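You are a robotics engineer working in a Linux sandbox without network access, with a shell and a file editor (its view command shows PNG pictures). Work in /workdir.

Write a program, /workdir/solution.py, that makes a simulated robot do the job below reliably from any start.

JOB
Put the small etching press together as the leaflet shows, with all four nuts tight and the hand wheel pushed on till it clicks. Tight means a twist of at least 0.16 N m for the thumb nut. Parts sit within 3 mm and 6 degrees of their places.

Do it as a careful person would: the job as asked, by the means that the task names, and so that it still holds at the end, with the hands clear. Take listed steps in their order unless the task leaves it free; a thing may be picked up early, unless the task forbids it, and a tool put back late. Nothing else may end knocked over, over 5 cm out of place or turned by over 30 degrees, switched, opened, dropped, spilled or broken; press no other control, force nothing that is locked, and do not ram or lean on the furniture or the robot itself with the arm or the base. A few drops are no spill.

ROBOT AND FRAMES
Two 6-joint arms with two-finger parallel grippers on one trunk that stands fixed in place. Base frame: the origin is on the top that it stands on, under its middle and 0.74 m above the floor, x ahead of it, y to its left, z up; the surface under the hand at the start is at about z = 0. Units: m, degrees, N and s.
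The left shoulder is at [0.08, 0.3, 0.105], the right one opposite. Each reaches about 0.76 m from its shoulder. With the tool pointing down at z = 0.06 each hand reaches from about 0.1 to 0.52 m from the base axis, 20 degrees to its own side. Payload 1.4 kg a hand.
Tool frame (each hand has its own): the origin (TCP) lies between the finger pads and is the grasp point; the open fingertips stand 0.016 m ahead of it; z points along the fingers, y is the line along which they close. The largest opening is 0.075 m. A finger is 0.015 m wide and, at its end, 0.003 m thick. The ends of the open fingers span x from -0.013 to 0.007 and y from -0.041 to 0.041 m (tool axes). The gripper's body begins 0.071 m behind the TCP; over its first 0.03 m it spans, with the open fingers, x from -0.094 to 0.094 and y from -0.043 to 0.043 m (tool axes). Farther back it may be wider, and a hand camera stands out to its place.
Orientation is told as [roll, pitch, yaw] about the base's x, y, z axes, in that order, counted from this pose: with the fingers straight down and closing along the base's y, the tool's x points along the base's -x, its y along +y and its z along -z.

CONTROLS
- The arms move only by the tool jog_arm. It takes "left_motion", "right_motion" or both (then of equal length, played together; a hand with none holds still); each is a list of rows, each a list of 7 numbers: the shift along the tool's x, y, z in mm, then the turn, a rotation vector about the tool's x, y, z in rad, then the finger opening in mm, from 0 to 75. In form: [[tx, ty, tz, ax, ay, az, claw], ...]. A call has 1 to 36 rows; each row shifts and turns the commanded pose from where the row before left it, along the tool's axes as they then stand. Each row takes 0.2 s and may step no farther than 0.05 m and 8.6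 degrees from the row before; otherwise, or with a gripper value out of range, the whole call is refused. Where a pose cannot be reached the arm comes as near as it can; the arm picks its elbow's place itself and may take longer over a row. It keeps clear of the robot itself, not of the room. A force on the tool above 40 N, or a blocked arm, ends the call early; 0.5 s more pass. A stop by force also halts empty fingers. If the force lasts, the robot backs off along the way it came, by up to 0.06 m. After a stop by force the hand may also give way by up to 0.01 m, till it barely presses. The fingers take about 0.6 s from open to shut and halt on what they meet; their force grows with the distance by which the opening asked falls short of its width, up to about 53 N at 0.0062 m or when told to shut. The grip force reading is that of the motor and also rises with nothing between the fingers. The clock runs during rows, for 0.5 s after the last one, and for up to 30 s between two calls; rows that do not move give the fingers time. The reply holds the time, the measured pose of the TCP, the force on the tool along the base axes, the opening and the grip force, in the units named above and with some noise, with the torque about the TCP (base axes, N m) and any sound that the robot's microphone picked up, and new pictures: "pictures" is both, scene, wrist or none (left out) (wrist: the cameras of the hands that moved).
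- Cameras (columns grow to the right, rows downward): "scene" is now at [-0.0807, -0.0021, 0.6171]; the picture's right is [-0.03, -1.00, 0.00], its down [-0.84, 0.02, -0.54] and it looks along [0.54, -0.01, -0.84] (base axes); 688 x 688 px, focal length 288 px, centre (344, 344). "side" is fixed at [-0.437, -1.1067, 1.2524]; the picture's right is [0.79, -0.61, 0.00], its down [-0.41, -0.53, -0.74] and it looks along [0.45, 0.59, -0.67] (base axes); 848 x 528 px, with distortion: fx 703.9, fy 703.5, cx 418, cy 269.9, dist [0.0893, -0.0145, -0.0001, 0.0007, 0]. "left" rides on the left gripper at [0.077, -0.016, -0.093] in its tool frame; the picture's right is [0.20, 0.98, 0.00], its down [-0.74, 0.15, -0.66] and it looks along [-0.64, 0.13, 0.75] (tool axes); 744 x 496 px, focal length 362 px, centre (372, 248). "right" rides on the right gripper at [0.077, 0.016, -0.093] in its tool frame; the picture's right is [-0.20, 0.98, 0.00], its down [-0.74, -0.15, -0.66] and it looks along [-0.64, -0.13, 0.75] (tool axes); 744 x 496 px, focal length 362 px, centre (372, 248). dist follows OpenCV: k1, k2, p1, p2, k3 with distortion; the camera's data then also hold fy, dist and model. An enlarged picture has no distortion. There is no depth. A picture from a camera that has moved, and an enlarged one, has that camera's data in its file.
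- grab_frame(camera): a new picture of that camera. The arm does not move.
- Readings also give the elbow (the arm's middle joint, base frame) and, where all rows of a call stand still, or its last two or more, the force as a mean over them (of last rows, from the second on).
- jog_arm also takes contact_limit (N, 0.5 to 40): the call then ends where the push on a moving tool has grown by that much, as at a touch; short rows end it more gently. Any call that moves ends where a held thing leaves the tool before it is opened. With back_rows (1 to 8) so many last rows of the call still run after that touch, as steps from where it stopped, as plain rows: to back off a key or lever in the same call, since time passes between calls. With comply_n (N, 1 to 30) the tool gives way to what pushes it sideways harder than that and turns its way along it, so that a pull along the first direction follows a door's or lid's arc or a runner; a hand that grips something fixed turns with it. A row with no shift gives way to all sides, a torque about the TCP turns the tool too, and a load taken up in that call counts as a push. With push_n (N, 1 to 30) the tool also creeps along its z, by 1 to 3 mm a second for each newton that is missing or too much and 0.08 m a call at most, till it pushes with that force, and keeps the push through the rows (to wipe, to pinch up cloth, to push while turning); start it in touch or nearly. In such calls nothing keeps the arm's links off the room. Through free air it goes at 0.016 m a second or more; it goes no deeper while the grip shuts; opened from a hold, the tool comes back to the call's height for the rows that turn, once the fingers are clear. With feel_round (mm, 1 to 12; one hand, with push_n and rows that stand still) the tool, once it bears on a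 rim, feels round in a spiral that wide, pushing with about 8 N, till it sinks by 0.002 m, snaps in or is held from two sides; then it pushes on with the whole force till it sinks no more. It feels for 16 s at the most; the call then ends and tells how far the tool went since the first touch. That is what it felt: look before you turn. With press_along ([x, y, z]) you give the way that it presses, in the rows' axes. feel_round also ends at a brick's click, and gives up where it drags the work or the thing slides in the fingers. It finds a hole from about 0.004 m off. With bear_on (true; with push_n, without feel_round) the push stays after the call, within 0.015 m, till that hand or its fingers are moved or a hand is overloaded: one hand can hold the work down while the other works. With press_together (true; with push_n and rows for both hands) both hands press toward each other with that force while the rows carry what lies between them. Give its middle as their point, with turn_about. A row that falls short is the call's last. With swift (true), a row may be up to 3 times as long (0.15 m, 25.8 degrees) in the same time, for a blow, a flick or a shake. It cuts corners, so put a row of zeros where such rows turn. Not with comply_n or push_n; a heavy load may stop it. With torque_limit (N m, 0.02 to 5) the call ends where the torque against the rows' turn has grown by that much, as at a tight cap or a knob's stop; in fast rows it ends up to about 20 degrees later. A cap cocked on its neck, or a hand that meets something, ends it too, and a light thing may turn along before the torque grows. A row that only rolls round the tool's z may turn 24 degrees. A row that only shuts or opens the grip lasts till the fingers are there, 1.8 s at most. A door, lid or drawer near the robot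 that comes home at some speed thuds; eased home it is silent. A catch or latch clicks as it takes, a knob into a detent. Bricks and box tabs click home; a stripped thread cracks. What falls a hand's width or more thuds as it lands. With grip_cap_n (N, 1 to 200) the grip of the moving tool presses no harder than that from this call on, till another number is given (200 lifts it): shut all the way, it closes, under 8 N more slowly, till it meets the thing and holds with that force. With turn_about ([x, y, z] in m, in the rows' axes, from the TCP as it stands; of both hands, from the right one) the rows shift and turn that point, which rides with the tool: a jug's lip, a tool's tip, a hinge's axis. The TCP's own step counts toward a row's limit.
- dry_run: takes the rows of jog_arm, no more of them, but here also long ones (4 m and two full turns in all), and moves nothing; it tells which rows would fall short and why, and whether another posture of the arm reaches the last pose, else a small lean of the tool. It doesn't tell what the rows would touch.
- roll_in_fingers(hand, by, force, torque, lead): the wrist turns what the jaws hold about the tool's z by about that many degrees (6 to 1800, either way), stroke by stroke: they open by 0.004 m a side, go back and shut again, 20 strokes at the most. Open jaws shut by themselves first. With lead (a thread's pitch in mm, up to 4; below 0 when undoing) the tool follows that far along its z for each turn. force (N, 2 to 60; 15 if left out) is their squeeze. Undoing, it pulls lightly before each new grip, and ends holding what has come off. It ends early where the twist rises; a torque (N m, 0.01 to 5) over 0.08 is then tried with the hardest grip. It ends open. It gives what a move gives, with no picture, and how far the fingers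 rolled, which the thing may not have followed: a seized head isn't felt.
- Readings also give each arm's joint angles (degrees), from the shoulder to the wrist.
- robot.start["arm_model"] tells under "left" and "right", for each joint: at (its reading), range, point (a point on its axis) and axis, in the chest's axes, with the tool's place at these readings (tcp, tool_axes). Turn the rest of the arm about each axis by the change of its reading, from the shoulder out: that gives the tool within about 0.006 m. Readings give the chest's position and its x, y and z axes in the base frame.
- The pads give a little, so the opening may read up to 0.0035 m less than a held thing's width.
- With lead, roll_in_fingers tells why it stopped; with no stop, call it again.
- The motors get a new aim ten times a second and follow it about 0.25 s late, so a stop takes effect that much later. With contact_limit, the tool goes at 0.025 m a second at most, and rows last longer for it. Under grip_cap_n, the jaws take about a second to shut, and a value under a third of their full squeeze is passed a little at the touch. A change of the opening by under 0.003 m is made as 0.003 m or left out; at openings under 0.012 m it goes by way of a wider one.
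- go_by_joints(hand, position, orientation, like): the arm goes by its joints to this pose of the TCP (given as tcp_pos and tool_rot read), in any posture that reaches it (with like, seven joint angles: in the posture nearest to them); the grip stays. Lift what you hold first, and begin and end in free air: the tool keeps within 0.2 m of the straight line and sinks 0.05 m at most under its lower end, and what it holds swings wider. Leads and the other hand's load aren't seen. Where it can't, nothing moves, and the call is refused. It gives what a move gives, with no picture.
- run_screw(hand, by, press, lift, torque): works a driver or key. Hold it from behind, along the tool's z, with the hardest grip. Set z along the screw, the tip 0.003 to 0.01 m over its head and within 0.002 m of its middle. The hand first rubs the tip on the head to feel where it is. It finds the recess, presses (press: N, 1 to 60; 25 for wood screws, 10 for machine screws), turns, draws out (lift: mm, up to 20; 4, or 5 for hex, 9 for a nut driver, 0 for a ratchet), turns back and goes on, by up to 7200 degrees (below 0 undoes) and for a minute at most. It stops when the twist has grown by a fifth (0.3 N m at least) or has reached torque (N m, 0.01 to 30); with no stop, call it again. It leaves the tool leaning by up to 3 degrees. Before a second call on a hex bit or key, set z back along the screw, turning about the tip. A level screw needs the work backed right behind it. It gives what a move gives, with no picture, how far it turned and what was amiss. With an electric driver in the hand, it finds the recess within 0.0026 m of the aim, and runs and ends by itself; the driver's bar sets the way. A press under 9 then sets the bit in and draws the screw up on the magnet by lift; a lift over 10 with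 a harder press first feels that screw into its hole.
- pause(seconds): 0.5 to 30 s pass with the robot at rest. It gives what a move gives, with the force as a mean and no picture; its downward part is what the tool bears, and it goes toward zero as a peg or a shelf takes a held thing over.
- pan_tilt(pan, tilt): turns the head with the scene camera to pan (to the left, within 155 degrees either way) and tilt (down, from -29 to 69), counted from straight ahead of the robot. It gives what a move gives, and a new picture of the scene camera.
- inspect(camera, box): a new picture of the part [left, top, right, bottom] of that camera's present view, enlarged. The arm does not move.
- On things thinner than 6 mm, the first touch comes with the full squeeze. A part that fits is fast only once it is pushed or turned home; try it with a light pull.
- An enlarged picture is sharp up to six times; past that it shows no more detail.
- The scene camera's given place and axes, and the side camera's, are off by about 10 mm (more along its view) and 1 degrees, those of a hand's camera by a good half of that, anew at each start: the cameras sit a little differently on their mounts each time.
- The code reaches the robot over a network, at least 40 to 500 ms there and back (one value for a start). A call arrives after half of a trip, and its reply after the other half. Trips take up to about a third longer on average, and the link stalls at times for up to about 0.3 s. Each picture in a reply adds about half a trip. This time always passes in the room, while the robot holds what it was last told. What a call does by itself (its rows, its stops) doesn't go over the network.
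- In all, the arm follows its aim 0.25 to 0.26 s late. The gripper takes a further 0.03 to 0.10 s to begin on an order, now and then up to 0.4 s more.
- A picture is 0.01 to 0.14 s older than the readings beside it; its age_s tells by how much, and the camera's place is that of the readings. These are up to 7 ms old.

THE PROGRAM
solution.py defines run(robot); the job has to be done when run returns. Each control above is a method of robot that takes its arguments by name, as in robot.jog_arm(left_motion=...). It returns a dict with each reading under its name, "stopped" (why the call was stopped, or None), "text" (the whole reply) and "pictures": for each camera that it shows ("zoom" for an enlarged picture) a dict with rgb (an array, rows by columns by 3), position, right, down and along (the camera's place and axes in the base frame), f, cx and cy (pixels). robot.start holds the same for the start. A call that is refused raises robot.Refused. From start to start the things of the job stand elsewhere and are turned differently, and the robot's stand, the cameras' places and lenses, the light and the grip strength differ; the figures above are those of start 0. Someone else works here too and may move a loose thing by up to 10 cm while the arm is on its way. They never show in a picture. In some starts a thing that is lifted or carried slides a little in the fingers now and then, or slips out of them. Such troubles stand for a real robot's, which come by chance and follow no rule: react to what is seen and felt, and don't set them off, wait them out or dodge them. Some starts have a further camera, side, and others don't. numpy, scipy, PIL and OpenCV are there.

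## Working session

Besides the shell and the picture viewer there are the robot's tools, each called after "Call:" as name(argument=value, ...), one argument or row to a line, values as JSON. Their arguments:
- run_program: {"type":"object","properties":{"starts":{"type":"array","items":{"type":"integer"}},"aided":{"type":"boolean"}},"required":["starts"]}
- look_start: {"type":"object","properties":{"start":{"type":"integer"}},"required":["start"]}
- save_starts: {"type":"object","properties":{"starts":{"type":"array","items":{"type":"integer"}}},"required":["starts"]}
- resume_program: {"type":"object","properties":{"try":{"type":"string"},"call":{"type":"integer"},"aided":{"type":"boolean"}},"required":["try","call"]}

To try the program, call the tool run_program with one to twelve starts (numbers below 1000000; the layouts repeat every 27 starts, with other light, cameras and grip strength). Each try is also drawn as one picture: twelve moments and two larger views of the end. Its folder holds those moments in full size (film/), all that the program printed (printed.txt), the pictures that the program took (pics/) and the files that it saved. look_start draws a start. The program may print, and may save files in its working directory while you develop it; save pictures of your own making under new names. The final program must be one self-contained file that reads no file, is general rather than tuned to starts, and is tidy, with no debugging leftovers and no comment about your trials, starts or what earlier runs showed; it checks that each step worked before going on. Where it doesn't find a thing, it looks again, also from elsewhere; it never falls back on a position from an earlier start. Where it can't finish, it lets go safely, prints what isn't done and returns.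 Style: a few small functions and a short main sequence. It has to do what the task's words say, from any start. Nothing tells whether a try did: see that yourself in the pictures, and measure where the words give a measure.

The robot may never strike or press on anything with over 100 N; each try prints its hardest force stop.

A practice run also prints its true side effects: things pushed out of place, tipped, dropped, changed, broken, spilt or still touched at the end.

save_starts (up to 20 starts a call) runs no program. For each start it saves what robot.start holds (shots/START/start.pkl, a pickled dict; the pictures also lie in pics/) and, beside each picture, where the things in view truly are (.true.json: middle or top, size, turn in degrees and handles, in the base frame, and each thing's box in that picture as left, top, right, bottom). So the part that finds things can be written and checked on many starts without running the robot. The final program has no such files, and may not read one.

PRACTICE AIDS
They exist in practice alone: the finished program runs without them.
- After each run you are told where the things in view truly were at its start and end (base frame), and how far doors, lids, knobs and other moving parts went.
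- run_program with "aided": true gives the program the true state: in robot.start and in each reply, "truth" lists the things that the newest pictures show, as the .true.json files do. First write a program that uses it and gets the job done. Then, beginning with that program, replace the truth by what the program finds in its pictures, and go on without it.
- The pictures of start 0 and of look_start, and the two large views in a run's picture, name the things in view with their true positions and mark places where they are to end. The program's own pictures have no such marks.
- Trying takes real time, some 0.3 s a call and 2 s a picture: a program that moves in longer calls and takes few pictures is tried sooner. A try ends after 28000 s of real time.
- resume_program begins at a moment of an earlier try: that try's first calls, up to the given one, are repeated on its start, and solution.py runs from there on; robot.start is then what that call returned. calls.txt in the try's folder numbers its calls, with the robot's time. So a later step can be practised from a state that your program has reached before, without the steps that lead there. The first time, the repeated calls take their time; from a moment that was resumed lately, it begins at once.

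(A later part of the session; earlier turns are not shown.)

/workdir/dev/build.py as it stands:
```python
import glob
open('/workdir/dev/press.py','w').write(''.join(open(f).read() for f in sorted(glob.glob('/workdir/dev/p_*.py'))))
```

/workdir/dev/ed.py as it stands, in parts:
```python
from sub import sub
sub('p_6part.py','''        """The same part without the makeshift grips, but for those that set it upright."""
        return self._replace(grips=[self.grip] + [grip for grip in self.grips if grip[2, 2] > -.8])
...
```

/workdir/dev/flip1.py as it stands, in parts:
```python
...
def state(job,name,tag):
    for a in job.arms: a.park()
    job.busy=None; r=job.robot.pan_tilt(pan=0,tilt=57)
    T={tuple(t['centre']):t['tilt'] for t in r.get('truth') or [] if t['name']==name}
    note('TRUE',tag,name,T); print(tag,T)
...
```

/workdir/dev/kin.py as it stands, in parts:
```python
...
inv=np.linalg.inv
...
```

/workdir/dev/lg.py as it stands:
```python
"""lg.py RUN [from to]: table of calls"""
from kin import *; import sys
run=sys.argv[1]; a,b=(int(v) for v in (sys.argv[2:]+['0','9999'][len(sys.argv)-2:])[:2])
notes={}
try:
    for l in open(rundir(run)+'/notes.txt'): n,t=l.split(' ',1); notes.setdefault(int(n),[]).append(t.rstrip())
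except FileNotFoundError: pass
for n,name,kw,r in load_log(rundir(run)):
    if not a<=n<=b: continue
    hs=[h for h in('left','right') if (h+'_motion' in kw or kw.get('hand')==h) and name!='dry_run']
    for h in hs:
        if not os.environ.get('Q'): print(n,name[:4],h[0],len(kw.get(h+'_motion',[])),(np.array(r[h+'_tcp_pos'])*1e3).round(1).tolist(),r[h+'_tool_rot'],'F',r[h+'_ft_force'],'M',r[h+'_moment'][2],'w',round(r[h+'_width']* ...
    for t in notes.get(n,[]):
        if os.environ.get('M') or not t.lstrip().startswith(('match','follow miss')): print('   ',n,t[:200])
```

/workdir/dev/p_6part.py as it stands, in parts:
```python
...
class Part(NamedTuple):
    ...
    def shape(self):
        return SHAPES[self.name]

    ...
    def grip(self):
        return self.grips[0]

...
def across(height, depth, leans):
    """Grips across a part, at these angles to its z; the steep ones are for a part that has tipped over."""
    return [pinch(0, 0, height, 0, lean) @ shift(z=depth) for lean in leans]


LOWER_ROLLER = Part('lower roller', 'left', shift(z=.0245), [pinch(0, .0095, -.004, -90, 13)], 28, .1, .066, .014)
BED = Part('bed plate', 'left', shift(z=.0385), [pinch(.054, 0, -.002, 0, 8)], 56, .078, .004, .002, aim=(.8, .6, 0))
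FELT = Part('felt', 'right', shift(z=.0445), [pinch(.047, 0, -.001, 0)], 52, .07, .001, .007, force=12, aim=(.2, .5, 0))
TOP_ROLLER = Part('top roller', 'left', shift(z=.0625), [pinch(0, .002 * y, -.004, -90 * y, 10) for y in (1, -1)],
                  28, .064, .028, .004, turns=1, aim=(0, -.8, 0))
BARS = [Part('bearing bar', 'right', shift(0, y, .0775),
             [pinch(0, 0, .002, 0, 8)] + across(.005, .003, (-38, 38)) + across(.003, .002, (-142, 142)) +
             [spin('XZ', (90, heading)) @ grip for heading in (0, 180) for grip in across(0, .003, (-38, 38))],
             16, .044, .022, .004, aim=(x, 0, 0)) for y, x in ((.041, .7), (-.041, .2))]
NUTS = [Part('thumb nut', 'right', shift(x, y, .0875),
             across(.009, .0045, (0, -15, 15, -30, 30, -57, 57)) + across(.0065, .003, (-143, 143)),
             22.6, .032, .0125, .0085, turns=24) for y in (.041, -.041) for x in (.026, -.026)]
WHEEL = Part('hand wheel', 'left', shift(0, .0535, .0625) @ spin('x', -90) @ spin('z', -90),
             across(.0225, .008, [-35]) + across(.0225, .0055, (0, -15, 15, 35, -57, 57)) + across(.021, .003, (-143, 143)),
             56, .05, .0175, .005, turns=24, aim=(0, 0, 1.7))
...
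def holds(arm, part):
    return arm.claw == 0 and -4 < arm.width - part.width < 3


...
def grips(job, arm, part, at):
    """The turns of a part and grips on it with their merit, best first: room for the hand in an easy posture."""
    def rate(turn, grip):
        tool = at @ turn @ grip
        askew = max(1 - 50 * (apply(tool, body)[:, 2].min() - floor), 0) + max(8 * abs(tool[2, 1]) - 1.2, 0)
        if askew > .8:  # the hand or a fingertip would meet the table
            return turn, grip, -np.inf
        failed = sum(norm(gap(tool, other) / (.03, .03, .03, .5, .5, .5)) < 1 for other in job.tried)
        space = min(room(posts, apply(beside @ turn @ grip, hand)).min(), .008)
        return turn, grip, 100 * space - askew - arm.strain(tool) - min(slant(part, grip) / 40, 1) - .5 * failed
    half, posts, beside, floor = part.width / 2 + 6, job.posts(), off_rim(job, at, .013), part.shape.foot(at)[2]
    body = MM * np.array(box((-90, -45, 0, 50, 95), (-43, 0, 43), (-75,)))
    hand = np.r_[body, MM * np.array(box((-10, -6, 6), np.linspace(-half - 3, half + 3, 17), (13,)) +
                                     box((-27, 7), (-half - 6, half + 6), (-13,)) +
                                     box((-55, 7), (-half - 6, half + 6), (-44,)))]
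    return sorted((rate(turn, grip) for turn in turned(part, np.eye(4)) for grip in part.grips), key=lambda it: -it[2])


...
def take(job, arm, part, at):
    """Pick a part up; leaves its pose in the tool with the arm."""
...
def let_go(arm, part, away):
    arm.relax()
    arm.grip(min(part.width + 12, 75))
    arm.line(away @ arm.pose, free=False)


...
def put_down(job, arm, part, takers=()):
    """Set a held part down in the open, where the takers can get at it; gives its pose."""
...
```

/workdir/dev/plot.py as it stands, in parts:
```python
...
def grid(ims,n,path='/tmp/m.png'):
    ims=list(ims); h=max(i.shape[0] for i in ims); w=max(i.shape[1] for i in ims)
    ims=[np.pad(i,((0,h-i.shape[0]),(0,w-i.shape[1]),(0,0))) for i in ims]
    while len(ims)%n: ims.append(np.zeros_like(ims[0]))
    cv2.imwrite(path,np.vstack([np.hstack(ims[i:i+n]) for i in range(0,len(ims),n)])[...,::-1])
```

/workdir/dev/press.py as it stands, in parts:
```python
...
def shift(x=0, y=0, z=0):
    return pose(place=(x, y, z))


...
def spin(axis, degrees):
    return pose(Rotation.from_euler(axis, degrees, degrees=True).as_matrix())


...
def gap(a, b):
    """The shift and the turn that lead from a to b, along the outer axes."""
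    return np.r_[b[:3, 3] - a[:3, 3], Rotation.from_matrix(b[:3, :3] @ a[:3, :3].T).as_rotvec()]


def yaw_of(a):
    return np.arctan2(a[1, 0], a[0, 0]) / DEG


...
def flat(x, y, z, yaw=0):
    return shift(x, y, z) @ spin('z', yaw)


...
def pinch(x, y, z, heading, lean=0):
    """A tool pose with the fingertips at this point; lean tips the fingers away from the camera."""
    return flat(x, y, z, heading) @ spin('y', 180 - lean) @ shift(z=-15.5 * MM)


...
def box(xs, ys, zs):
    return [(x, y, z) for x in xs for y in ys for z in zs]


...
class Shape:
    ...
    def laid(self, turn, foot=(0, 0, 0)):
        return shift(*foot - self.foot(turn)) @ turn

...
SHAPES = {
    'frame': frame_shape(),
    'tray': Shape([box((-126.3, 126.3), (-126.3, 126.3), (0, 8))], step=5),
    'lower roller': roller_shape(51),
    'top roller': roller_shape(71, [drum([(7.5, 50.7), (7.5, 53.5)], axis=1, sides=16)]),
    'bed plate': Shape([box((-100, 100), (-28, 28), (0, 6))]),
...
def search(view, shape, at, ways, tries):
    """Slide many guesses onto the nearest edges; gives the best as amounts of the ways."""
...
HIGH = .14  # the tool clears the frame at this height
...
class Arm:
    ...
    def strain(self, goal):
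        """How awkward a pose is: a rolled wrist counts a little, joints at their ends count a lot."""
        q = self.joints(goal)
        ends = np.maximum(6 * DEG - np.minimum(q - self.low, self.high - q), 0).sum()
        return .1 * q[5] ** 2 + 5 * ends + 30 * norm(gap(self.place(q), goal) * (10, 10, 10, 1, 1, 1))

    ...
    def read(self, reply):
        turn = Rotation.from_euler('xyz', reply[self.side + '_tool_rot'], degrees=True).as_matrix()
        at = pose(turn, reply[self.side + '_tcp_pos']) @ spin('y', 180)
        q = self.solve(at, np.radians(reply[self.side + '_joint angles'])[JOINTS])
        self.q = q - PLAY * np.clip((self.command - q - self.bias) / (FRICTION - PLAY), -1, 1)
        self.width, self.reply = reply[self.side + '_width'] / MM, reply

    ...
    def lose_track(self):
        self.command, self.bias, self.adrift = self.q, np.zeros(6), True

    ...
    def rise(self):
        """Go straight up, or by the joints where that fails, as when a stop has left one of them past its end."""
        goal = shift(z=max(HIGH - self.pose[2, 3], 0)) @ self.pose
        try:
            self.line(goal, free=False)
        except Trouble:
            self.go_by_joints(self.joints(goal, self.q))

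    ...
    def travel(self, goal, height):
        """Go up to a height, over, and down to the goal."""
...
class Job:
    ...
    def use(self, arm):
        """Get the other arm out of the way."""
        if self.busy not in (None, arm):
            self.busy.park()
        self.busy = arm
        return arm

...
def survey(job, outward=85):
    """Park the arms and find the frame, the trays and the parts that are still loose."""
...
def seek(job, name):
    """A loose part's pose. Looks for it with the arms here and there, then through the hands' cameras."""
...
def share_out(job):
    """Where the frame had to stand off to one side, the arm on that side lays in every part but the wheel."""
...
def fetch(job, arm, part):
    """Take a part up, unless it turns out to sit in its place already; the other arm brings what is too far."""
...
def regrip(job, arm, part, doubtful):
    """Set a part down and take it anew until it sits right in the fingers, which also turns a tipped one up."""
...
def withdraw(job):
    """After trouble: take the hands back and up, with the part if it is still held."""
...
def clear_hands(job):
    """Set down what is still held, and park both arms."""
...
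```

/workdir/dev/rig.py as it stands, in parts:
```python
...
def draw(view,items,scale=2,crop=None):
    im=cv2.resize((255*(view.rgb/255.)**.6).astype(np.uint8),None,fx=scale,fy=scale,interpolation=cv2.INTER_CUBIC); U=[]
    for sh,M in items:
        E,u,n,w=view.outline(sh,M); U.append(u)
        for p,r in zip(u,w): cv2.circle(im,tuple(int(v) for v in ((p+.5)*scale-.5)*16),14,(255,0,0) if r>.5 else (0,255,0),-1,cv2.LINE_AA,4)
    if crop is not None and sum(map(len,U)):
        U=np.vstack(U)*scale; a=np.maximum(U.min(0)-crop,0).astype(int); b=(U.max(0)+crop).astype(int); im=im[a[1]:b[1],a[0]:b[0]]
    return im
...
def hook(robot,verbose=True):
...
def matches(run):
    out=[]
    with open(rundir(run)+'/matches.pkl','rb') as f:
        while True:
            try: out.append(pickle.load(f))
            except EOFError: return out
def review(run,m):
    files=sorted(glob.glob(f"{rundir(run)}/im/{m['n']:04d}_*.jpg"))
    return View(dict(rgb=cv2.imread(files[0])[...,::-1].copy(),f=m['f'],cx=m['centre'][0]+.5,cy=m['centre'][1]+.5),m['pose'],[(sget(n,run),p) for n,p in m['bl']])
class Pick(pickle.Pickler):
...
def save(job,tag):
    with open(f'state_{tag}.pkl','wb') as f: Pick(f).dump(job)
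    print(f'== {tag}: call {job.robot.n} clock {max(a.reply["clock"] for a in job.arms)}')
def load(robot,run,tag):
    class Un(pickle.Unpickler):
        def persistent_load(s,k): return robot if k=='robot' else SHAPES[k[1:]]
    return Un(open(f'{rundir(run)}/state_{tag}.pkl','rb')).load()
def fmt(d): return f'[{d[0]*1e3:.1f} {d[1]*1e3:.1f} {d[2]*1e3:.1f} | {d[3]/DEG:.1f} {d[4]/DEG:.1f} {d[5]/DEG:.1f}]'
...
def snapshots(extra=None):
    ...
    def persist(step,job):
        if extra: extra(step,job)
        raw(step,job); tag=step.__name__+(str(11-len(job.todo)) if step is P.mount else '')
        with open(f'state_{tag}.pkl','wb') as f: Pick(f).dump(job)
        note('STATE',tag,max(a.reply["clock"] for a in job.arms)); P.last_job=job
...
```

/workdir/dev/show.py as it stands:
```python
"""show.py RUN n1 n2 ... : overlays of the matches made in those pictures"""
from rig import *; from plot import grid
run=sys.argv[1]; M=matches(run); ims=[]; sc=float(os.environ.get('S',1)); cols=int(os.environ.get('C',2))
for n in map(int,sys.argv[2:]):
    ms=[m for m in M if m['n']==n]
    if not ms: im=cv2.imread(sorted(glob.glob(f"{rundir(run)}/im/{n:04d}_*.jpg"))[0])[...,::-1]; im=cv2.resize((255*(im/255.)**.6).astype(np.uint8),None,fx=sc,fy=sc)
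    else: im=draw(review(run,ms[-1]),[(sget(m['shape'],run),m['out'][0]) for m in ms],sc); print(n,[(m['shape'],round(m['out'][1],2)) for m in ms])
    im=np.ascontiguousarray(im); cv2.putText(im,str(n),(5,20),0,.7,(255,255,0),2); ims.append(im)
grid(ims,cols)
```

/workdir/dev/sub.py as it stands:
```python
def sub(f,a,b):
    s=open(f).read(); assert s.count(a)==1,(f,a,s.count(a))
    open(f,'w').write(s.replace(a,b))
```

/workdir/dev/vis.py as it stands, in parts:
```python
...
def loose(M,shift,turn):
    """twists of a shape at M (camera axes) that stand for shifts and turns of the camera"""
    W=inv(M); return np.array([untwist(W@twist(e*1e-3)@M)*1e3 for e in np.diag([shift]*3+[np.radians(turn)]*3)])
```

```bash
cd /workdir/dev; cat > fq.py <<'E'
import re,glob,numpy as np,sys
np.set_printoptions(precision=1,suppress=True,linewidth=200)
def v(l): return np.array([float(x) for x in re.search(r'\[([^\]]*)\]',l)[1].replace('|','').split()])[:3]
A=[]
for f in sorted(sum((glob.glob(f'/workdir/runs/{r}_*/notes.txt') for r in sys.argv[1:]),[])):
    L=[l.rstrip() for l in open(f) if not re.search(r'match|follow',l)]
    lows=[v(l) for l in L if 'LOW felt' in l]; seat=[v(l) for l in L if 'SEAT felt' in l]; bed=[l for l in L if ' BED ' in l]
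    end=[[float(x) for x in m.split()[:2]] for m in re.findall(r"\[([-\d. ]+)\|",bed[-1])] if bed else None
    if lows: print(f.split('/')[3],len(lows),'mean',np.mean(lows,0),'last',lows[-1],'seat',seat[-1] if seat else None,'end',end); A+=lows
print(np.mean(A,0),np.std(A,0))
E
python3 fq.py 041 043 047
```

```text
041_start104 1 mean [-0.1 -0.2  1.9] last [-0.1 -0.2  1.9] seat [-0.3 -0.1 -1.3] end None
041_start95 1 mean [-0.6  0.3 -0.4] last [-0.6  0.3 -0.4] seat [-0.5  1.5 -0.8] end None
041_start96 1 mean [-0.3  0.6  1.8] last [-0.3  0.6  1.8] seat [-0.6  0.3 -1. ] end None
041_start97 1 mean [-0.5 -0.8  3.2] last [-0.5 -0.8  3.2] seat [-1.2 -1.3 -1.2] end None
041_start98 1 mean [0.7 0.2 1.4] last [0.7 0.2 1.4] seat [ 0.6  0.2 -0.9] end None
041_start99 2 mean [0.5 1.7 2.6] last [0.1 0.6 2.3] seat [ 0.1  0.6 -1.5] end None
043_start108 1 mean [-0.1  0.6  2.9] last [-0.1  0.6  2.9] seat [-0.4  0.8 -1.4] end None
043_start110 1 mean [0.3 0.7 2.9] last [0.3 0.7 2.9] seat [ 0.1  0.8 -1. ] end None
043_start112 2 mean [0.3 0.9 1.6] last [0.4 0.5 1.7] seat [ 0.3  0.5 -1.1] end None
043_start115 1 mean [-0.8  0.6  2.9] last [-0.8  0.6  2.9] seat [-0.9  0.4 -1.8] end None
043_start122 7 mean [-0.2  0.1 -0.5] last [ 1.1 -0.2 -0.4] seat [ 1.  -0.1 -0.8] end None
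043_start123 1 mean [-0.5  0.8  3.2] last [-0.5  0.8  3.2] seat [-3.1  0.6 -1. ] end None
047_start135 8 mean [0.9 1.6 1.7] last [-0.1 -0.3  2.3] seat [-0.2 -0.2 -1.3] end [[-0.6, -0.5], [0.7, -0.8]]
047_start138 6 mean [0.8 1.  2.8] last [0.6 0.1 3. ] seat [ 0.7  0.  -1.6] end [[-0.7, 0.0], [0.9, -0.5]]
047_start150 1 mean [0.2 0.3 1.1] last [0.2 0.3 1.1] seat [-0.2  0.1 -0.7] end [[0.1, 0.2], [1.7, -1.4]]
047_start151 3 mean [-0.1  0.8 -0.3] last [ 0.8 -0.4 -0.4] seat [ 0.4 -1.2 -0.7] end [[-1.3, -0.3]]
047_start155 1 mean [ 0.5 -0.2  5. ] last [ 0.5 -0.2  5. ] seat [ 0.5 -0.1 -1.1] end [[-0.9, 0.5], [1.2, -0.6]]
047_start158 1 mean [ 0.2 -0.2  2.4] last [ 0.2 -0.2  2.4] seat [ 0.3 -0.1 -1. ] end [[-0.3, -0.4], [1.2, -0.5]]
[0.3 0.7 1.6] [1.  1.2 1.4]
```

```bash
cd /workdir/dev; python3 - <<'E'
from sub import sub
sub('p_6part.py',"force=12, aim=(.2, .5, 0))","force=12, aim=(-.2, .5, 0))")
E
python3 build.py; cat full.py; cat > bar1.py <<'E'
import sys; sys.path.insert(0,'/workdir/dev')
from rig import *
def revive(robot,run,tag,left):
    job=load(robot,run,tag); job.todo=[LOWER_ROLLER, BED, FELT, TOP_ROLLER, *BARS, *NUTS, WHEEL][-left:]; share_out(job)
    for a in job.arms: a.read(robot.start); a.lose_track(); a.claw=round(a.width)
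    return job
def run(robot):
    robot=hook(robot); snapshots(); job=revive(robot,'47.151','mount5',6)
    withdraw(job); survey(job); save(job,'seen')
    try: P.persist(P.mount,job)
    except Trouble as e: print('FAILED',e)
    P.persist(clear_hands,job)
E
cp bar1.py ../solution.py; grep -n "^42[0-9] \|^ *42[0-9]" ../runs/047_start151/calls.txt | cut -c1-100
```

```text
import sys; sys.path.insert(0,'/workdir/dev')
from rig import *
def run(robot):
    robot=hook(robot); snapshots()
    P.run(robot); report(P.last_job)
420:420 750.3 s jog_arm
421:421 752.8 s jog_arm
422:422 754.0 s jog_arm
423:423 755.2 s jog_arm
424:424 756.5 s jog_arm
425:425 757.7 s jog_arm
426:426 758.9 s jog_arm
427:427 760.0 s jog_arm
428:428 763.0 s jog_arm
429:429 764.0 s go_by_joints
```

Call:
resume_program(
  try="047_start151",
  call=428,
)

```text
start 151: the program ran to its end; ended at 1031 s after 142 calls; force stops 0; side effects: none; picture: runs/048_start151/film.png
truly, at the start (base frame, m): press frame middle [0.333, 0.134, 0.05], turned 9.0 degrees; lower roller middle [0.328, 0.388, 0.019], turned -89.0 degrees; bed plate middle [0.446, 0.46, 0.016], turned -89.0 degrees; felt pad middle [0.295, -0.04, 0.015], turned -90.0 degrees; top roller middle [0.317, 0.462, 0.019], turned -89.0 degrees; bearing bar middle [0.375, -0.02, 0.016], turned -90.0 degrees; bearing bar middle [0.44, -0.02, 0.016], turned -90.0 degrees; thumb nut middle [0.457, -0.267, 0.007], turned -61.0 degrees; thumb nut middle [0.361, -0.097, 0.012], turned -123.0 degrees; thumb nut middle [0.445, -0.105, 0.012], turned -90.0 degrees; thumb nut middle [0.468, -0.159, 0.012], turned -170.0 degrees; hand wheel middle [0.219, -0.165, 0.015], turned -156.0 degrees; roller tray middle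 [0.371, 0.459, 0.007], turned -89.0 degrees; press leaflet middle [0.611, 0.213, 0.133], turned -90.0 degrees; yellow t-shirt middle [0.603, -0.221, 0.032], its own corners (two of the hem, then the upper outer ends) [[0.524, -0.225, 0.001], [0.596, -0.217, 0.001], [0.652, -0.319, 0.001], [0.548, -0.144, 0.001]], the middle of its top edge [0.687, -0.243, 0.005], 21% lying open; fittings tray middle [0.365, -0.08, 0.008], turned -90.0 degrees
truly, at the end (base frame, m): press frame middle [0.249, 0.1, 0.05], turned -178.0 degrees; lower roller middle [0.249, 0.1, 0.025], turned -178.0 degrees; bed plate middle [0.248, 0.1, 0.042], turned -179.0 degrees; felt pad middle [0.25, 0.099, 0.047], turned 1.0 degrees; top roller middle [0.249, 0.109, 0.062], turned -178.0 degrees; bearing bar middle [0.248, 0.141, 0.078], turned 2.0 degrees; bearing bar middle [0.25, 0.06, 0.078], turned -178.0 degrees; thumb nut middle [0.457, -0.267, 0.007], turned -61.0 degrees; thumb nut middle [0.368, -0.104, 0.012], turned -121.0 degrees; thumb nut middle [0.452, -0.11, 0.012], turned -88.0 degrees; thumb nut middle [0.477, -0.163, 0.012], turned -168.0 degrees; hand wheel middle [0.219, -0.165, 0.015], turned -156.0 degrees; roller tray middle [0.371, 0.459, 0.007], turned -89.0 degrees
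== seen: call 15 clock 783.9
```

```bash
cd /workdir/dev; Q=1 python3 lg.py 48.151 0 200 | cut -c1-130 | head -70; ls ../runs/048_start151/im | tr '\n' ' '
```

```text
    15 SURVEY [269.3 104.5 0.0 | 0.0 0.0 2.0] [35.1 11.3 0.0 | 0.0 0.0 0.0] 2 {'hand wheel': [[238.0, -160.0]], 'bearing bar': [[4
    21 SIZE bearing bar [453.6 -9.8 18.5 | 81.0 57.9 53.1] tilt 95 slant 30
    26 SIZE bearing bar [455.7 -10.9 17.6 | 80.1 56.9 53.5] tilt 93 slant 159
    29 STEER [-3.9 -1.0 4.7 | 0.0 0.4 -0.4]
    31 STEER [0.6 -1.5 -0.7 | 0.4 -0.6 -0.1]
    33 STEER [0.4 -0.7 -2.0 | 1.2 -0.5 0.2]
    34 GRASP bearing bar [0.8 -2.7 0.7 | 0.8 -0.6 0.0]
    37 HELD [0.7 0.2 -0.0 | 0.5 0.6 -0.1]
    41 PUT [182.0 -107.9 37.0 | -100.8 -41.8 -100.8]
    45 LOWER [0.7 1.1 10.5 | 0.4 -0.2 -0.1]
    46 LOWER [0.6 1.2 2.2 | 0.6 -0.3 -0.1]
    47 LOWER [0.6 3.9 2.3 | 1.6 -0.3 0.6]
    61 SIZE bearing bar [197.4 -111.0 36.3 | -101.2 -41.8 -100.8] tilt 90 slant 30
    64 STEER [9.7 -3.6 8.8 | -0.4 0.7 -0.2]
    66 STEER [0.3 -0.2 -3.0 | -0.1 -0.5 -0.6]
    68 STEER [0.5 -1.3 1.7 | -0.7 -0.0 0.7]
    70 GRASP bearing bar [-2.4 -0.7 5.3 | 0.1 0.6 0.7]
    73 HELD [-5.3 0.0 2.2 | -0.2 -0.8 0.8]
    76 PUT [310.0 270.0 9.0 | 0.0 0.0 0.0]
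    80 LOWER [0.8 -0.7 6.1 | -0.1 0.4 -0.3]
    81 LOWER [7.6 -0.2 1.8 | 0.2 -1.5 -0.0]
    82 LOWER [7.7 -1.2 1.7 | 0.1 -1.6 -0.0]
    93 SIZE bearing bar [315.0 271.5 5.4 | 1.4 -0.3 0.6] tilt 1 slant 0
    96 STEER [-0.2 1.5 5.2 | 0.2 -0.1 0.0]
    98 STEER [0.3 0.3 0.3 | -0.7 -0.2 0.1]
    99 GRASP bearing bar [-0.4 -1.7 -0.4 | -0.5 -0.2 -0.0]
    102 HELD [-0.8 0.2 -0.6 | -0.5 0.2 0.3]
    105 STEER [1.8 -0.0 -2.6 | 0.7 -0.3 0.3]
    107 STEER [-0.0 -1.5 5.2 | -0.1 0.4 -0.3]
    109 STEER [0.6 -0.9 0.8 | -0.4 0.2 0.2]
    111 STEER [0.5 -0.9 0.5 | -0.5 0.1 0.2]
    113 STEER [-0.2 0.3 -0.0 | -0.2 0.2 0.2]
    115 LOWER [-0.5 -0.1 20.2 | -0.9 -0.4 0.2]
    116 LOW bearing bar [-0.3 0.1 20.8 | -1.0 -0.3 0.3]
    118 STEER [0.1 1.7 4.0 | 0.3 0.0 0.3]
    120 STEER [0.8 0.4 0.0 | -0.1 -0.0 0.1]
    122 STEER [0.2 -0.4 -0.8 | -0.2 0.3 0.1]
    124 LOWER [0.7 0.4 6.4 | 0.3 0.4 0.0]
    125 LOWER [1.0 -0.1 -1.8 | -0.1 -0.2 0.1]
    126 LOWER [1.0 -0.2 -1.7 | -0.3 -0.4 0.1]
    127 LOW bearing bar [1.1 0.4 -1.0 | -0.5 -1.1 0.3]
    132 SEAT bearing bar [0.4 0.5 -0.9 | 0.4 -0.3 0.5] 0.91 [] []
    132 STATE mount6 1011.3
    142 STATE clear_hands 1030.8
0012_scene.jpg 0013_zoom.jpg 0014_zoom.jpg 0015_zoom.jpg 0021_right.jpg 0026_right.jpg 0029_right.jpg 0031_right.jpg 0033_right.jpg 0037_right.jpg 0061_left.jpg 0064_left.jpg 0066_left.jpg 0068_left.jpg 0073_left.jpg 0093_left.jpg 0096_left.jpg 0098_left.jpg 0102_left.jpg 0105_left.jpg 0107_left.jpg 0109_left.jpg 0111_left.jpg 0113_left.jpg 0116_left.jpg 0118_left.jpg 0120_left.jpg 0122_left.jpg 0127_left.jpg 0132_left.jpg 
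```

```bash
cd /workdir/dev; S=.7 C=3 python3 show.py 48.151 26 33 37 61 68 73 93 98 132; python3 lg.py 48.151 40 52 | cut -c1-130;  python3 lg.py 48.151 62 84 | cut -c1-130
```

```text
26 [('bearing bar', np.float64(0.91)), ('bearing bar', np.float64(0.35)), ('bearing bar', np.float64(0.93)), ('bearing bar', np.float64(0.52)), ('bearing bar', np.float64(0.82)), ('bearing bar', np.float64(0.44)), ('bearing bar', np.float64(0.88)), ('bearing bar', np.float64(0.54)), ('bearing bar', np.float64(0.74)), ('bearing bar', np.float64(0.52)), ('bearing bar', np.float64(0.91)), ('bearing bar', np.float64(0.77)), ('bearing bar', np.float64(0.81))]
33 [('bearing bar', np.float64(0.92))]
37 [('bearing bar', np.float64(0.99))]
61 [('bearing bar', np.float64(0.63)), ('bearing bar', np.float64(0.31)), ('bearing bar', np.float64(0.25)), ('bearing bar', np.float64(0.37)), ('bearing bar', 0.0), ('bearing bar', np.float64(0.65)), ('bearing bar', 0.0), ('bearing bar', np.float64(0.13)), ('bearing bar', np.float64(0.32)), ('bearing bar', np.float64(0.6)), ('bearing bar', 0.0), ('bearing bar', np.float64(0.15)), ('bearing bar', np.float64(0.47))]
68 [('bearing bar', np.float64(0.88))]
73 [('bearing bar', np.float64(0.98))]
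93 [('bearing bar', np.float64(0.93)), ('bearing bar', np.float64(0.97)), ('bearing bar', np.float64(0.55)), ('bearing bar', np.float64(0.76)), ('bearing bar', np.float64(0.52)), ('bearing bar', np.float64(0.95)), ('bearing bar', np.float64(0.49)), ('bearing bar', np.float64(0.79)), ('bearing bar', np.float64(0.49)), ('bearing bar', np.float64(0.94)), ('bearing bar', np.float64(0.52)), ('bearing bar', np.float64(0.69)), ('bearing bar', np.float64(0.62))]
98 [('bearing bar', np.float64(0.96))]
132 [('shape0', np.float64(0.71)), ('bearing bar', np.float64(0.91))]
    41 PUT [182.0 -107.9 37.0 | -100.8 -41.8 -100.8]
42 jog_ r 36 [183.2, -112.2, 137.7] [-10.6, 39.9, 132.7] F [1.1, -0.5, 2.1] M -0.12 w 18.4 52   
43 jog_ r 4 [174.2, -105.6, 138.9] [-9.5, 41.7, 139.1] F [0.9, 0.4, 0.5] M -0.12 w 18.4 52   
44 jog_ r 6 [173.4, -106.9, 71.8] [5.8, 52.5, 138.7] F [-0.5, -6.6, 0.2] M 0.08 w 18.4 52   
45 jog_ r 8 [174.9, -107.2, 61.4] [5.0, 53.0, 138.5] F [-0.7, 1.1, 2.3] M 0.0 w 18.4 52   
    45 LOWER [0.7 1.1 10.5 | 0.4 -0.2 -0.1]
46 jog_ r 8 [174.9, -107.2, 52.9] [5.2, 53.1, 138.6] F [-1.7, 0.3, 3.6] M -0.04 w 18.4 52   
    46 LOWER [0.6 1.2 2.2 | 0.6 -0.3 -0.1]
47 jog_ r 6 [176.5, -109.1, 52.7] [5.7, 54.0, 139.7] F [-0.9, 0.4, 5.3] M -0.11 w 18.4 52   
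    47 LOWER [0.6 3.9 2.3 | 1.6 -0.3 0.6]
48 jog_ r 2 [176.3, -109.1, 53.1] [5.6, 54.0, 139.7] F [0.3, -1.0, 0.3] M -0.01 w 18.4 52   
49 jog_ r 2 [176.2, -109.0, 53.2] [5.6, 54.0, 139.7] F [0.6, -0.3, 0.1] M -0.01 w 18.4 52   
50 jog_ r 1 [176.2, -109.0, 53.2] [5.6, 54.0, 139.7] F [-0.3, 0.8, -0.4] M 0.01 w 28.4 0   
51 jog_ r 7 [176.3, -109.4, 100.4] [-0.2, 50.0, 140.2] F [-1.2, 6.0, -1.4] M -0.12 w 28.4 0   
52 jog_ r 5 [176.1, -109.0, 141.4] [-10.4, 43.5, 140.0] F [-0.5, 6.7, -0.2] M -0.1 w 28.4 0   
62 jog_ l 5 [202.6, -94.9, 109.4] [7.0, 53.1, 50.7] F [-8.8, 4.3, -0.4] M 0.06 w 28.3 0   
63 jog_ l 4 [201.7, -94.3, 71.0] [7.2, 53.0, 50.8] F [-0.6, -1.0, 3.4] M 0.06 w 28.3 0   
    64 STEER [9.7 -3.6 8.8 | -0.4 0.7 -0.2]
65 jog_ l 10 [191.2, -99.8, 60.7] [6.8, 51.9, 50.2] F [0.6, 2.0, 4.0] M -0.03 w 28.3 0   
    66 STEER [0.3 -0.2 -3.0 | -0.1 -0.5 -0.6]
67 jog_ l 10 [192.1, -100.1, 64.2] [6.4, 52.3, 50.6] F [1.1, 0.7, 3.8] M -0.08 w 28.3 0   
    68 STEER [0.5 -1.3 1.7 | -0.7 -0.0 0.7]
69 jog_ l 9 [191.9, -100.8, 50.6] [7.0, 52.4, 51.1] F [0.6, 0.4, 7.5] M 0.07 w 28.4 1   
70 jog_ l 6 [191.1, -101.3, 49.6] [7.7, 52.8, 51.8] F [0.2, 1.1, 6.6] M 0.11 w 28.4 0   
    70 GRASP bearing bar [-2.4 -0.7 5.3 | 0.1 0.6 0.7]
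71 jog_ l 1 [190.8, -101.3, 49.3] [8.3, 52.9, 52.4] F [0.6, 0.4, 8.7] M 0.09 w 15.4 52   
72 jog_ l 6 [191.5, -99.5, 71.0] [10.9, 51.8, 54.5] F [-1.4, 0.5, -6.4] M 0.03 w 15.4 52   
    73 HELD [-5.3 0.0 2.2 | -0.2 -0.8 0.8]
    76 PUT [310.0 270.0 9.0 | 0.0 0.0 0.0]
77 jog_ l 6 [192.2, -99.3, 136.1] [11.4, 51.7, 54.8] F [-0.5, 0.3, -5.5] M 0.03 w 15.4 52   
78 jog_ l 25 [278.7, 271.1, 134.5] [-1.3, -33.4, 1.2] F [4.1, -3.0, 2.6] M 0.03 w 15.2 52   
79 jog_ l 8 [279.3, 272.1, 32.1] [-0.1, -31.5, 0.6] F [-0.5, -0.1, 3.6] M -0.03 w 15.0 52   
80 jog_ l 8 [282.4, 268.6, 20.6] [-1.4, -32.3, 0.7] F [-1.6, -1.2, 3.7] M 0.1 w 15.0 52   
    80 LOWER [0.8 -0.7 6.1 | -0.1 0.4 -0.3]
81 jog_ l 8 [288.9, 269.9, 15.2] [-0.9, -34.2, 1.0] F [0.0, 1.1, 6.0] M -0.15 w 15.0 52   
    81 LOWER [7.6 -0.2 1.8 | 0.2 -1.5 -0.0]
82 jog_ l 7 [288.7, 268.4, 14.9] [-1.3, -34.2, 1.1] F [1.6, 1.9, 5.5] M -0.11 w 15.0 52   
    82 LOWER [7.7 -1.2 1.7 | 0.1 -1.6 -0.0]
83 jog_ l 2 [289.0, 269.3, 15.6] [-1.3, -34.3, 1.3] F [-1.8, -0.3, 1.6] M 0.09 w 15.0 52   
84 jog_ l 2 [289.1, 269.6, 15.6] [-1.2, -34.3, 1.4] F [-1.6, -1.2, -0.4] M 0.04 w 15.0 52   
```

View /tmp/m.png

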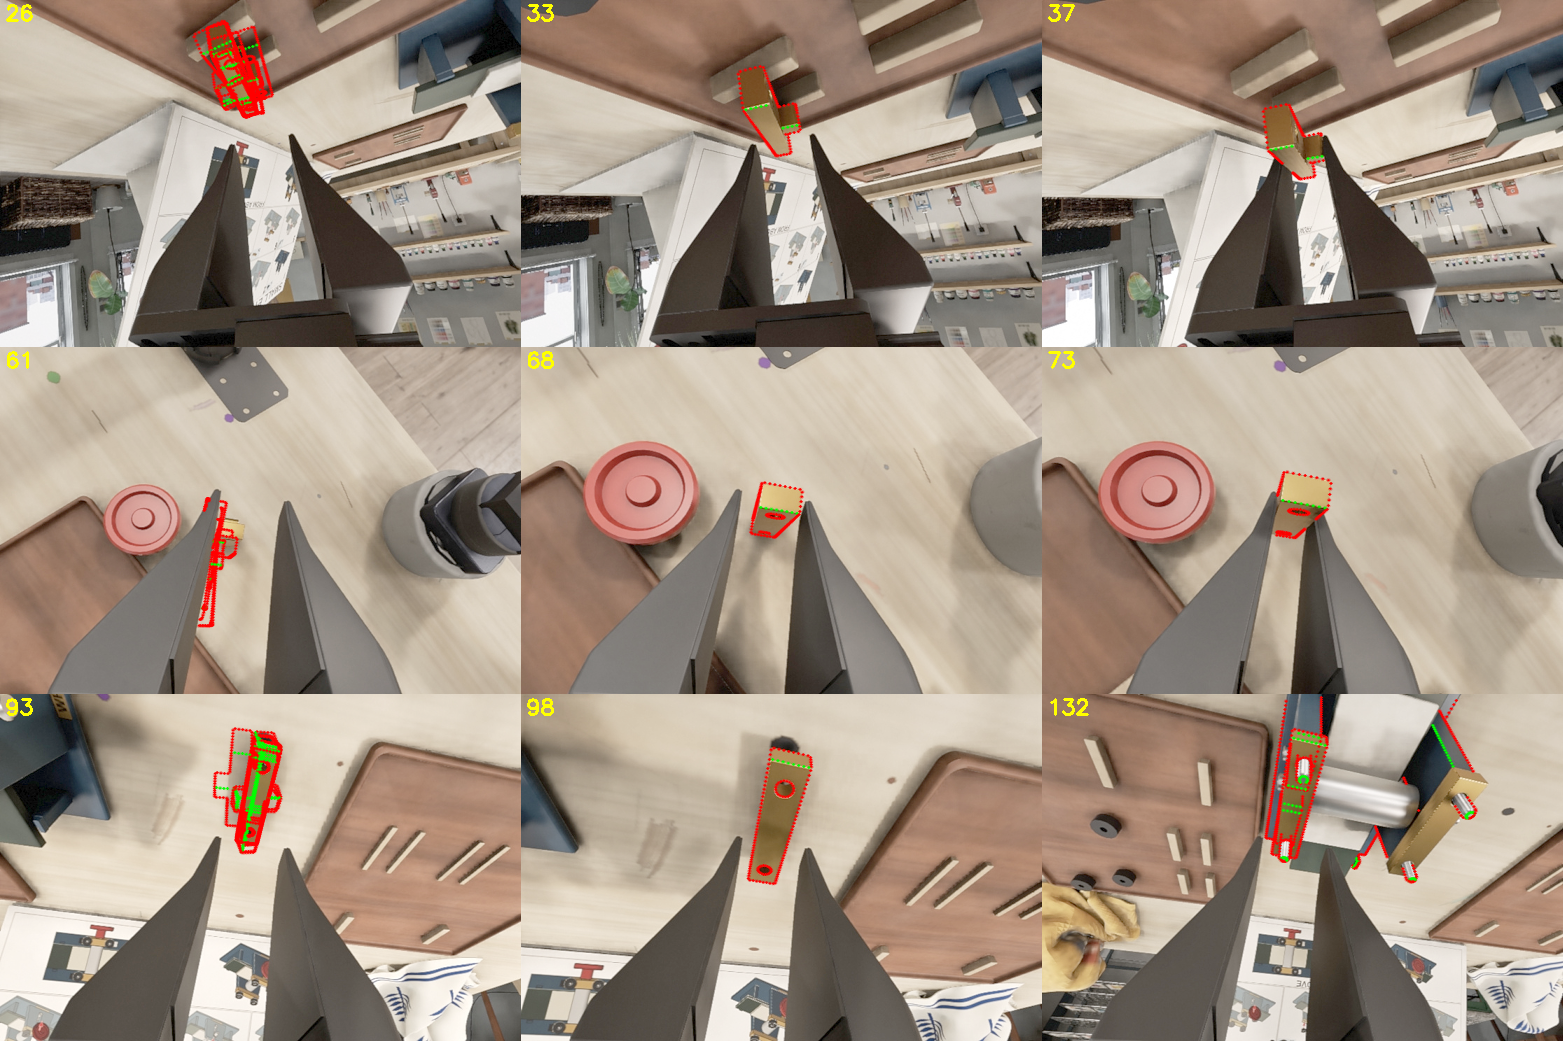

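```bash
cd /workdir/dev; cat > ed.py <<'E'
from sub import sub
sub('p_6part.py','''BARS = [Part('bearing bar', 'right', shift(0, y, .0775),
             [pinch(0, 0, .002, 0, 8)] + across(.005, .003, (-38, 38)) + across(.003, .002, (-142, 142)) +
             [spin('XZ', (90, heading)) @ grip for heading in (0, 180) for grip in across(0, .003, (-38, 38))],
             16, .044, .022, .004, aim=(x, 0, 0)) for y, x in ((.041, .7), (-.041, .2))]
''','''TIPPED_BAR = [*(pinch(-.011 * way, 0, .003, 0, 38 * way) for way in (1, -1)), *across(.003, .002, (-142, 142)),
              *(spin('XZ', (90, turn)) @ grip for turn in (0, 180) for grip in across(0, .003, (-38, 38)))]
BARS = [Part('bearing bar', 'right', shift(0, y, .0775), [pinch(0, 0, .002, 0, 8), *TIPPED_BAR],
             16, .044, .022, .004, aim=(x, 0, 0)) for y, x in ((.041, .7), (-.041, .2))]
''')
sub('p_6part.py','''box((-90, -45, 0, 50, 95), (-43, 0, 43), (-75,)))
''','''box((-90, -45, 0, 50, 95), np.linspace(-43, 43, 11), (-75,)))
''')
E
python3 ed.py && python3 build.py; cat > bar2.py <<'E'
"""dev: lays a bar down in odd ways, then lets the program set it upright"""
import sys; sys.path.insert(0,'/workdir/dev')
from rig import *; from bar1 import revive; from flip1 import state
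def right_it(job):
    part=job.todo[0]; arm=getattr(job,part.side); still=holds(arm,part)
    if still or fetch(job,arm,part): regrip(job,arm,part,still)
    print('  held',fmt(gap(inv(part.grip),arm.held)),'call',job.robot.n); job.tried=[]
def dump(job,arm,part,x,y,z,roll,pitch):
    goal=max((flat(x,y,z,t)@spin('YX',(pitch,roll)) for t in range(0,360,30)),key=lambda g:-arm.strain(g@inv(arm.held)))
    job.use(arm).travel(goal@inv(arm.held),HIGH); arm.grip(40); arm.rise()
def invert(job,arm,part):
    arm.held=arm.held@shift(z=.005)@spin('y',180)@shift(z=-.005)
def run(robot):
    robot=hook(robot); job=revive(robot,'47.151','mount5',6); job.todo[0]=part=BARS[1]; arm=job.right
    withdraw(job); survey(job)
    for k,how in enumerate(['over',(.25,-.33,.035,55,0),(.38,-.2,.04,-55,15),(.38,-.02,.045,20,25),(.27,-.3,.03,0,20)]):
        try:
            if how=='over':
                take(job,arm,part,seek(job,part.name)); at=put_down(job,arm,part,[(arm,part._replace(grips=part.grips[3:5]))])
                take(job,arm,part._replace(grips=part.grips[3:5]),at)
                goal=max((part.shape.laid(spin('z',t)@spin('y',180),(.25,-.33,.004)) for t in range(0,360,30)),key=lambda g:-arm.strain(g@inv(arm.held)))
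                arm.travel(goal@inv(arm.held),HIGH); let_go(arm,part,shift(z=.05))
            else: dump(job,arm,part,*how)
            state(job,part.name,f'dumped {how}'); survey(job); print('  noted',[(a[:3,3]*1e3).round().tolist()+[round(yaw_of(a))] for a in job.loose[part.name]],'call',robot.n); job.tried=[]; save(job,f'dumped{k}')
            persist(right_it,job)
        except Trouble as e: print('FAILED',e); clear_hands(job); break
    clear_hands(job)
E
cp bar2.py ../solution.py
```

```text
(no output)
```

Call:
resume_program(
  try="047_start151",
  call=428,
  aided=true,
)

```text
start 151: the program crashed; ended at 990 s after 130 calls; force stops 2, the hardest at 68 N; side effects: ep bar1 is still touched; picture: runs/049_start151/film.png
truly, at the start (base frame, m): press frame middle [0.333, 0.134, 0.05], turned 9.0 degrees; lower roller middle [0.328, 0.388, 0.019], turned -89.0 degrees; bed plate middle [0.446, 0.46, 0.016], turned -89.0 degrees; felt pad middle [0.295, -0.04, 0.015], turned -90.0 degrees; top roller middle [0.317, 0.462, 0.019], turned -89.0 degrees; bearing bar middle [0.375, -0.02, 0.016], turned -90.0 degrees; bearing bar middle [0.44, -0.02, 0.016], turned -90.0 degrees; thumb nut middle [0.457, -0.267, 0.007], turned -61.0 degrees; thumb nut middle [0.361, -0.097, 0.012], turned -123.0 degrees; thumb nut middle [0.445, -0.105, 0.012], turned -90.0 degrees; thumb nut middle [0.468, -0.159, 0.012], turned -170.0 degrees; hand wheel middle [0.219, -0.165, 0.015], turned -156.0 degrees; roller tray middle [0.371, 0.459, 0.007], turned -89.0 degrees; press leaflet middle [0.611, 0.213, 0.133], turned -90.0 degrees; yellow t-shirt middle [0.603, -0.221, 0.032], its own corners (two of the hem, then the upper outer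 ends) [[0.524, -0.225, 0.001], [0.596, -0.217, 0.001], [0.652, -0.319, 0.001], [0.548, -0.144, 0.001]], the middle of its top edge [0.687, -0.243, 0.005], 21% lying open; fittings tray middle [0.365, -0.08, 0.008], turned -90.0 degrees
truly, at the end (base frame, m): press frame middle [0.249, 0.1, 0.05], turned -178.0 degrees; lower roller middle [0.249, 0.1, 0.025], turned -178.0 degrees; bed plate middle [0.248, 0.1, 0.042], turned -179.0 degrees; felt pad middle [0.25, 0.099, 0.047], turned 1.0 degrees; top roller middle [0.249, 0.109, 0.062], turned -178.0 degrees; bearing bar middle [0.248, 0.141, 0.078], turned 2.0 degrees; bearing bar middle [0.231, -0.333, 0.062], turned -61.0 degrees; thumb nut middle [0.457, -0.267, 0.007], turned -61.0 degrees; thumb nut middle [0.364, -0.1, 0.012], turned -122.0 degrees; thumb nut middle [0.449, -0.106, 0.012], turned -89.0 degrees; thumb nut middle [0.473, -0.16, 0.012], turned -168.0 degrees; hand wheel middle [0.219, -0.165, 0.015], turned -156.0 degrees; fittings tray middle [0.368, -0.083, 0.008], turned -89.0 degrees; roller tray middle [0.371, 0.459, 0.007], turned -89.0 degrees; yellow t-shirt middle [0.603, -0.221, 0.032], its own corners (two of the hem, then the upper outer ends) [[0.524, -0.225, 0.001], [0.596, -0.217, 0.001], [0.652, -0.319, 0.001], [0.548, -0.144, 0.001]], the middle of its top edge [0.687, -0.243, 0.005], 21% lying open
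e: dump(job,arm,part,*how)
          ~~~~^^^^^^^^^^^^^^^^^^^
  File "solution.py", line 10, in dump
    job.use(arm).travel(goal@inv(arm.held),HIGH); arm.grip(40); arm.rise()
    ~~~~~~~~~~~~~~~~~~~^^^^^^^^^^^^^^^^^^^^^^^^^
  File "/workdir/runs/049_start151/press.py", line 609, in travel
    self.line(goal, .02)
    ~~~~~~~~~^^^^^^^^^^^
  File "/workdir/runs/049_start151/press.py", line 534, in line
    self.follow(path[1:], free)
    ~~~~~~~~~~~^^^^^^^^^^^^^^^^
  File "/workdir/dev/rig.py", line 36, in fol
    try: follow(self,path,*a,**k)
         ~~~~~~^^^^^^^^^^^^^^^^^^
  File "/workdir/runs/049_start151/press.py", line 524, in follow
    self.send(commands, **options)
    ~~~~~~~~~^^^^^^^^^^^^^^^^^^^^^
  File "/workdir/runs/049_start151/press.py", line 485, in send
    raise Trouble(f"the {self.side} arm was stopped ({reply['stopped'] or 'out of reach'})")
press.Trouble: the right arm was stopped (out of reach)

During handling of the above exception, another exception occurred:

Traceback (most recent call last):
  File "solution.py", line 26, in run
    except Trouble as e: print('FAILED',e); clear_hands(job); break
                                            ~~~~~~~~~~~^^^^^
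  File "/workdir/runs/049_start151/press.py", line 1603, in clear_hands
    put_down(job, arm, job.todo[0])
    ~~~~~~~~^^^^^^^^^^^^^^^^^^^^^^^
  File "/workdir/runs/049_start151/press.py", line 1292, in put_down
    job.use(arm).travel(shift(z=.02) @ goal @ inv(arm.held), HIGH)
    ~~~~~~~~~~~~~~~~~~~^^^^^^^^^^^^^^^^^^^^^^^^^^^^^^^^^^^^^^^^^^^
  File "/workdir/runs/049_start151/press.py", line 605, in travel
    self.line(raised(self.pose), .02)
    ~~~~~~~~~^^^^^^^^^^^^^^^^^^^^^^^^
  File "/workdir/runs/049_start151/press.py", line 534, in line
    self.follow(path[1:], free)
    ~~~~~~~~~~~^^^^^^^^^^^^^^^^
  File "/workdir/dev/rig.py", line 36, in fol
    try: follow(self,path,*a,**k)
         ~~~~~~^^^^^^^^^^^^^^^^^^
  File "/workdir/runs/049_start151/press.py", line 524, in follow
    self.send(commands, **options)
    ~~~~~~~~~^^^^^^^^^^^^^^^^^^^^^
  File "/workdir/runs/049_start151/press.py", line 485, in send
    raise Trouble(f"the {self.side} arm was stopped ({reply['stopped'] or 'out of reach'})")
press.Trouble: the right arm was stopped (out of reach)
```

```bash
cd /workdir/dev; head -8 ../runs/049_start151/printed.txt | cut -c1-200; Q=1 python3 lg.py 49.151 15 200 | cut -c1-130 | grep -v SURVEY | head -50; J=1 python3 lg.py 49.151 118 131 | cut -c1-330
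```

```text
dumped over {}
  noted [[256.0, -317.0, 16.0, 118]] call 93
== dumped0: call 93 clock 927.5
  held [1.1 -0.6 1.4 | 0.4 -0.1 -0.1] call 112
FAILED the right arm was stopped (out of reach)
Traceback (most recent call last):
  File "solution.py", line 23, in run
    else: dump(job,arm,part,*how)
118 jog_ l 3 [84.3, 547.8, 152.0] [-1.1, 3.7, 85.3] F [0.4, 0.9, -0.4] M 0.01 w 28.3 0 ('q', [-85.1, 8.1, 90.5, 85.1, 88.9, 0.2])  
119 jog_ r 2 [231.0, -325.2, 61.6] [56.6, -0.3, -66.5] F [-1.1, 1.4, 3.8] M -0.23 w 15.3 52 ('q', [-63.1, -26.2, 157.0, 43.7, 33.6, 6.1])  
120 jog_ r 2 [231.0, -325.2, 61.5] [56.6, -0.3, -66.5] F [-1.2, 1.4, 4.1] M -0.24 w 15.3 52 ('q', [-63.1, -26.2, 157.1, 43.7, 33.6, 6.2])  
121 jog_ r 5 [231.7, -325.5, 61.9] [57.5, 0.9, -67.0] F [6.1, 6.1, -0.1] M -0.68 w 15.3 52 ('q', [-63.7, -24.9, 157.1, 43.6, 32.6, 6.1])  ["right hand out of reach, approached as far as the arm can: row 2 (row 2: the arm would meet the robot's body; short by 0.006 m and 0.0 degrees)"]
122 jog_ r 11 [232.4, -328.4, 68.9] [57.6, -3.9, -67.3] F [3.4, 5.2, -1.7] M -1.39 w 15.3 52 ('q', [-63.9, -30.1, 157.1, 43.9, 32.8, 6.2]) stopped in row 6 (right hand): the force on the tool passed its limit at 68 N (the readings are from after the stop); the commanded pose is now the measured one ['stops so far: 1, the hardest
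123 go_b r 0 [232.4, -330.6, 70.0] [57.5, -3.9, -67.8] F [1.4, 0.8, -4.0] M -1.31 w 15.3 52 ('q', [-64.4, -30.2, 156.9, 44.1, 32.9, 6.3]) stopped (right hand): the force on the tool passed its limit at 47 N (the readings are from after the stop); the commanded pose is now the measured one ['stops so far: 2, the hardest at 68 N',
124 go_b l 0 [84.0, 547.5, 152.3] [-1.1, 3.7, 85.4] F [0.4, -0.9, -0.1] M 0.04 w 28.3 0 ('q', [-85.2, 8.1, 90.5, 85.1, 88.9, 0.2])  ['stops so far: 2, the hardest at 68 N']
125 jog_ l 4 [85.5, 540.4, 152.6] [-1.2, 4.4, 85.3] F [-1.1, 6.2, 1.4] M -0.08 w 28.3 0 ('q', [-84.8, 7.1, 91.7, 85.6, 88.8, 0.5])  ['stops so far: 2, the hardest at 68 N']
    129 PUT [272.1 -257.8 9.0 | 0.0 0.0 0.0]
130 jog_ r 7 [232.4, -331.2, 64.1] [57.5, -4.6, -67.9] F [-1.7, -0.2, 2.8] M 0.0 w 15.3 53 ('q', [-64.4, -30.0, 158.1, 42.0, 33.0, 6.3])  ["right hand out of reach, approached as far as the arm can: row 1 (row 1: the arm would meet the robot's body; short by 0.022 m and 2.0 degrees)", 'stops so far: 2, the hardest at 68 N']
```

```bash
cd /workdir/dev; python3 - <<'E'
from rig import *; from plot import grid
run='49.151'; M=matches(run); ims=[]
for n in (98,107,112):
    ms=[m for m in M if m['n']==n]; print(n,[round(float(m['out'][1]),2) for m in ms])
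    v=review(run,ms[0]); 
    for m in ([ms[0],ms[3]] if n==98 else ms[:1]):
        im=draw(v,[(SHAPES['bearing bar'],m['out'][0])],4,60); ims.append(cv2.resize(im,(400,int(400*im.shape[0]/im.shape[1])))[:800])
h=max(i.shape[0] for i in ims); grid([np.pad(i,((0,h-i.shape[0]),(0,0),(0,0))) for i in ims],4)
E
```

```text
98 [0.96]Traceback (most recent call last):
  File "<stdin>", line 6, in <module>
IndexError: list index out of range
```

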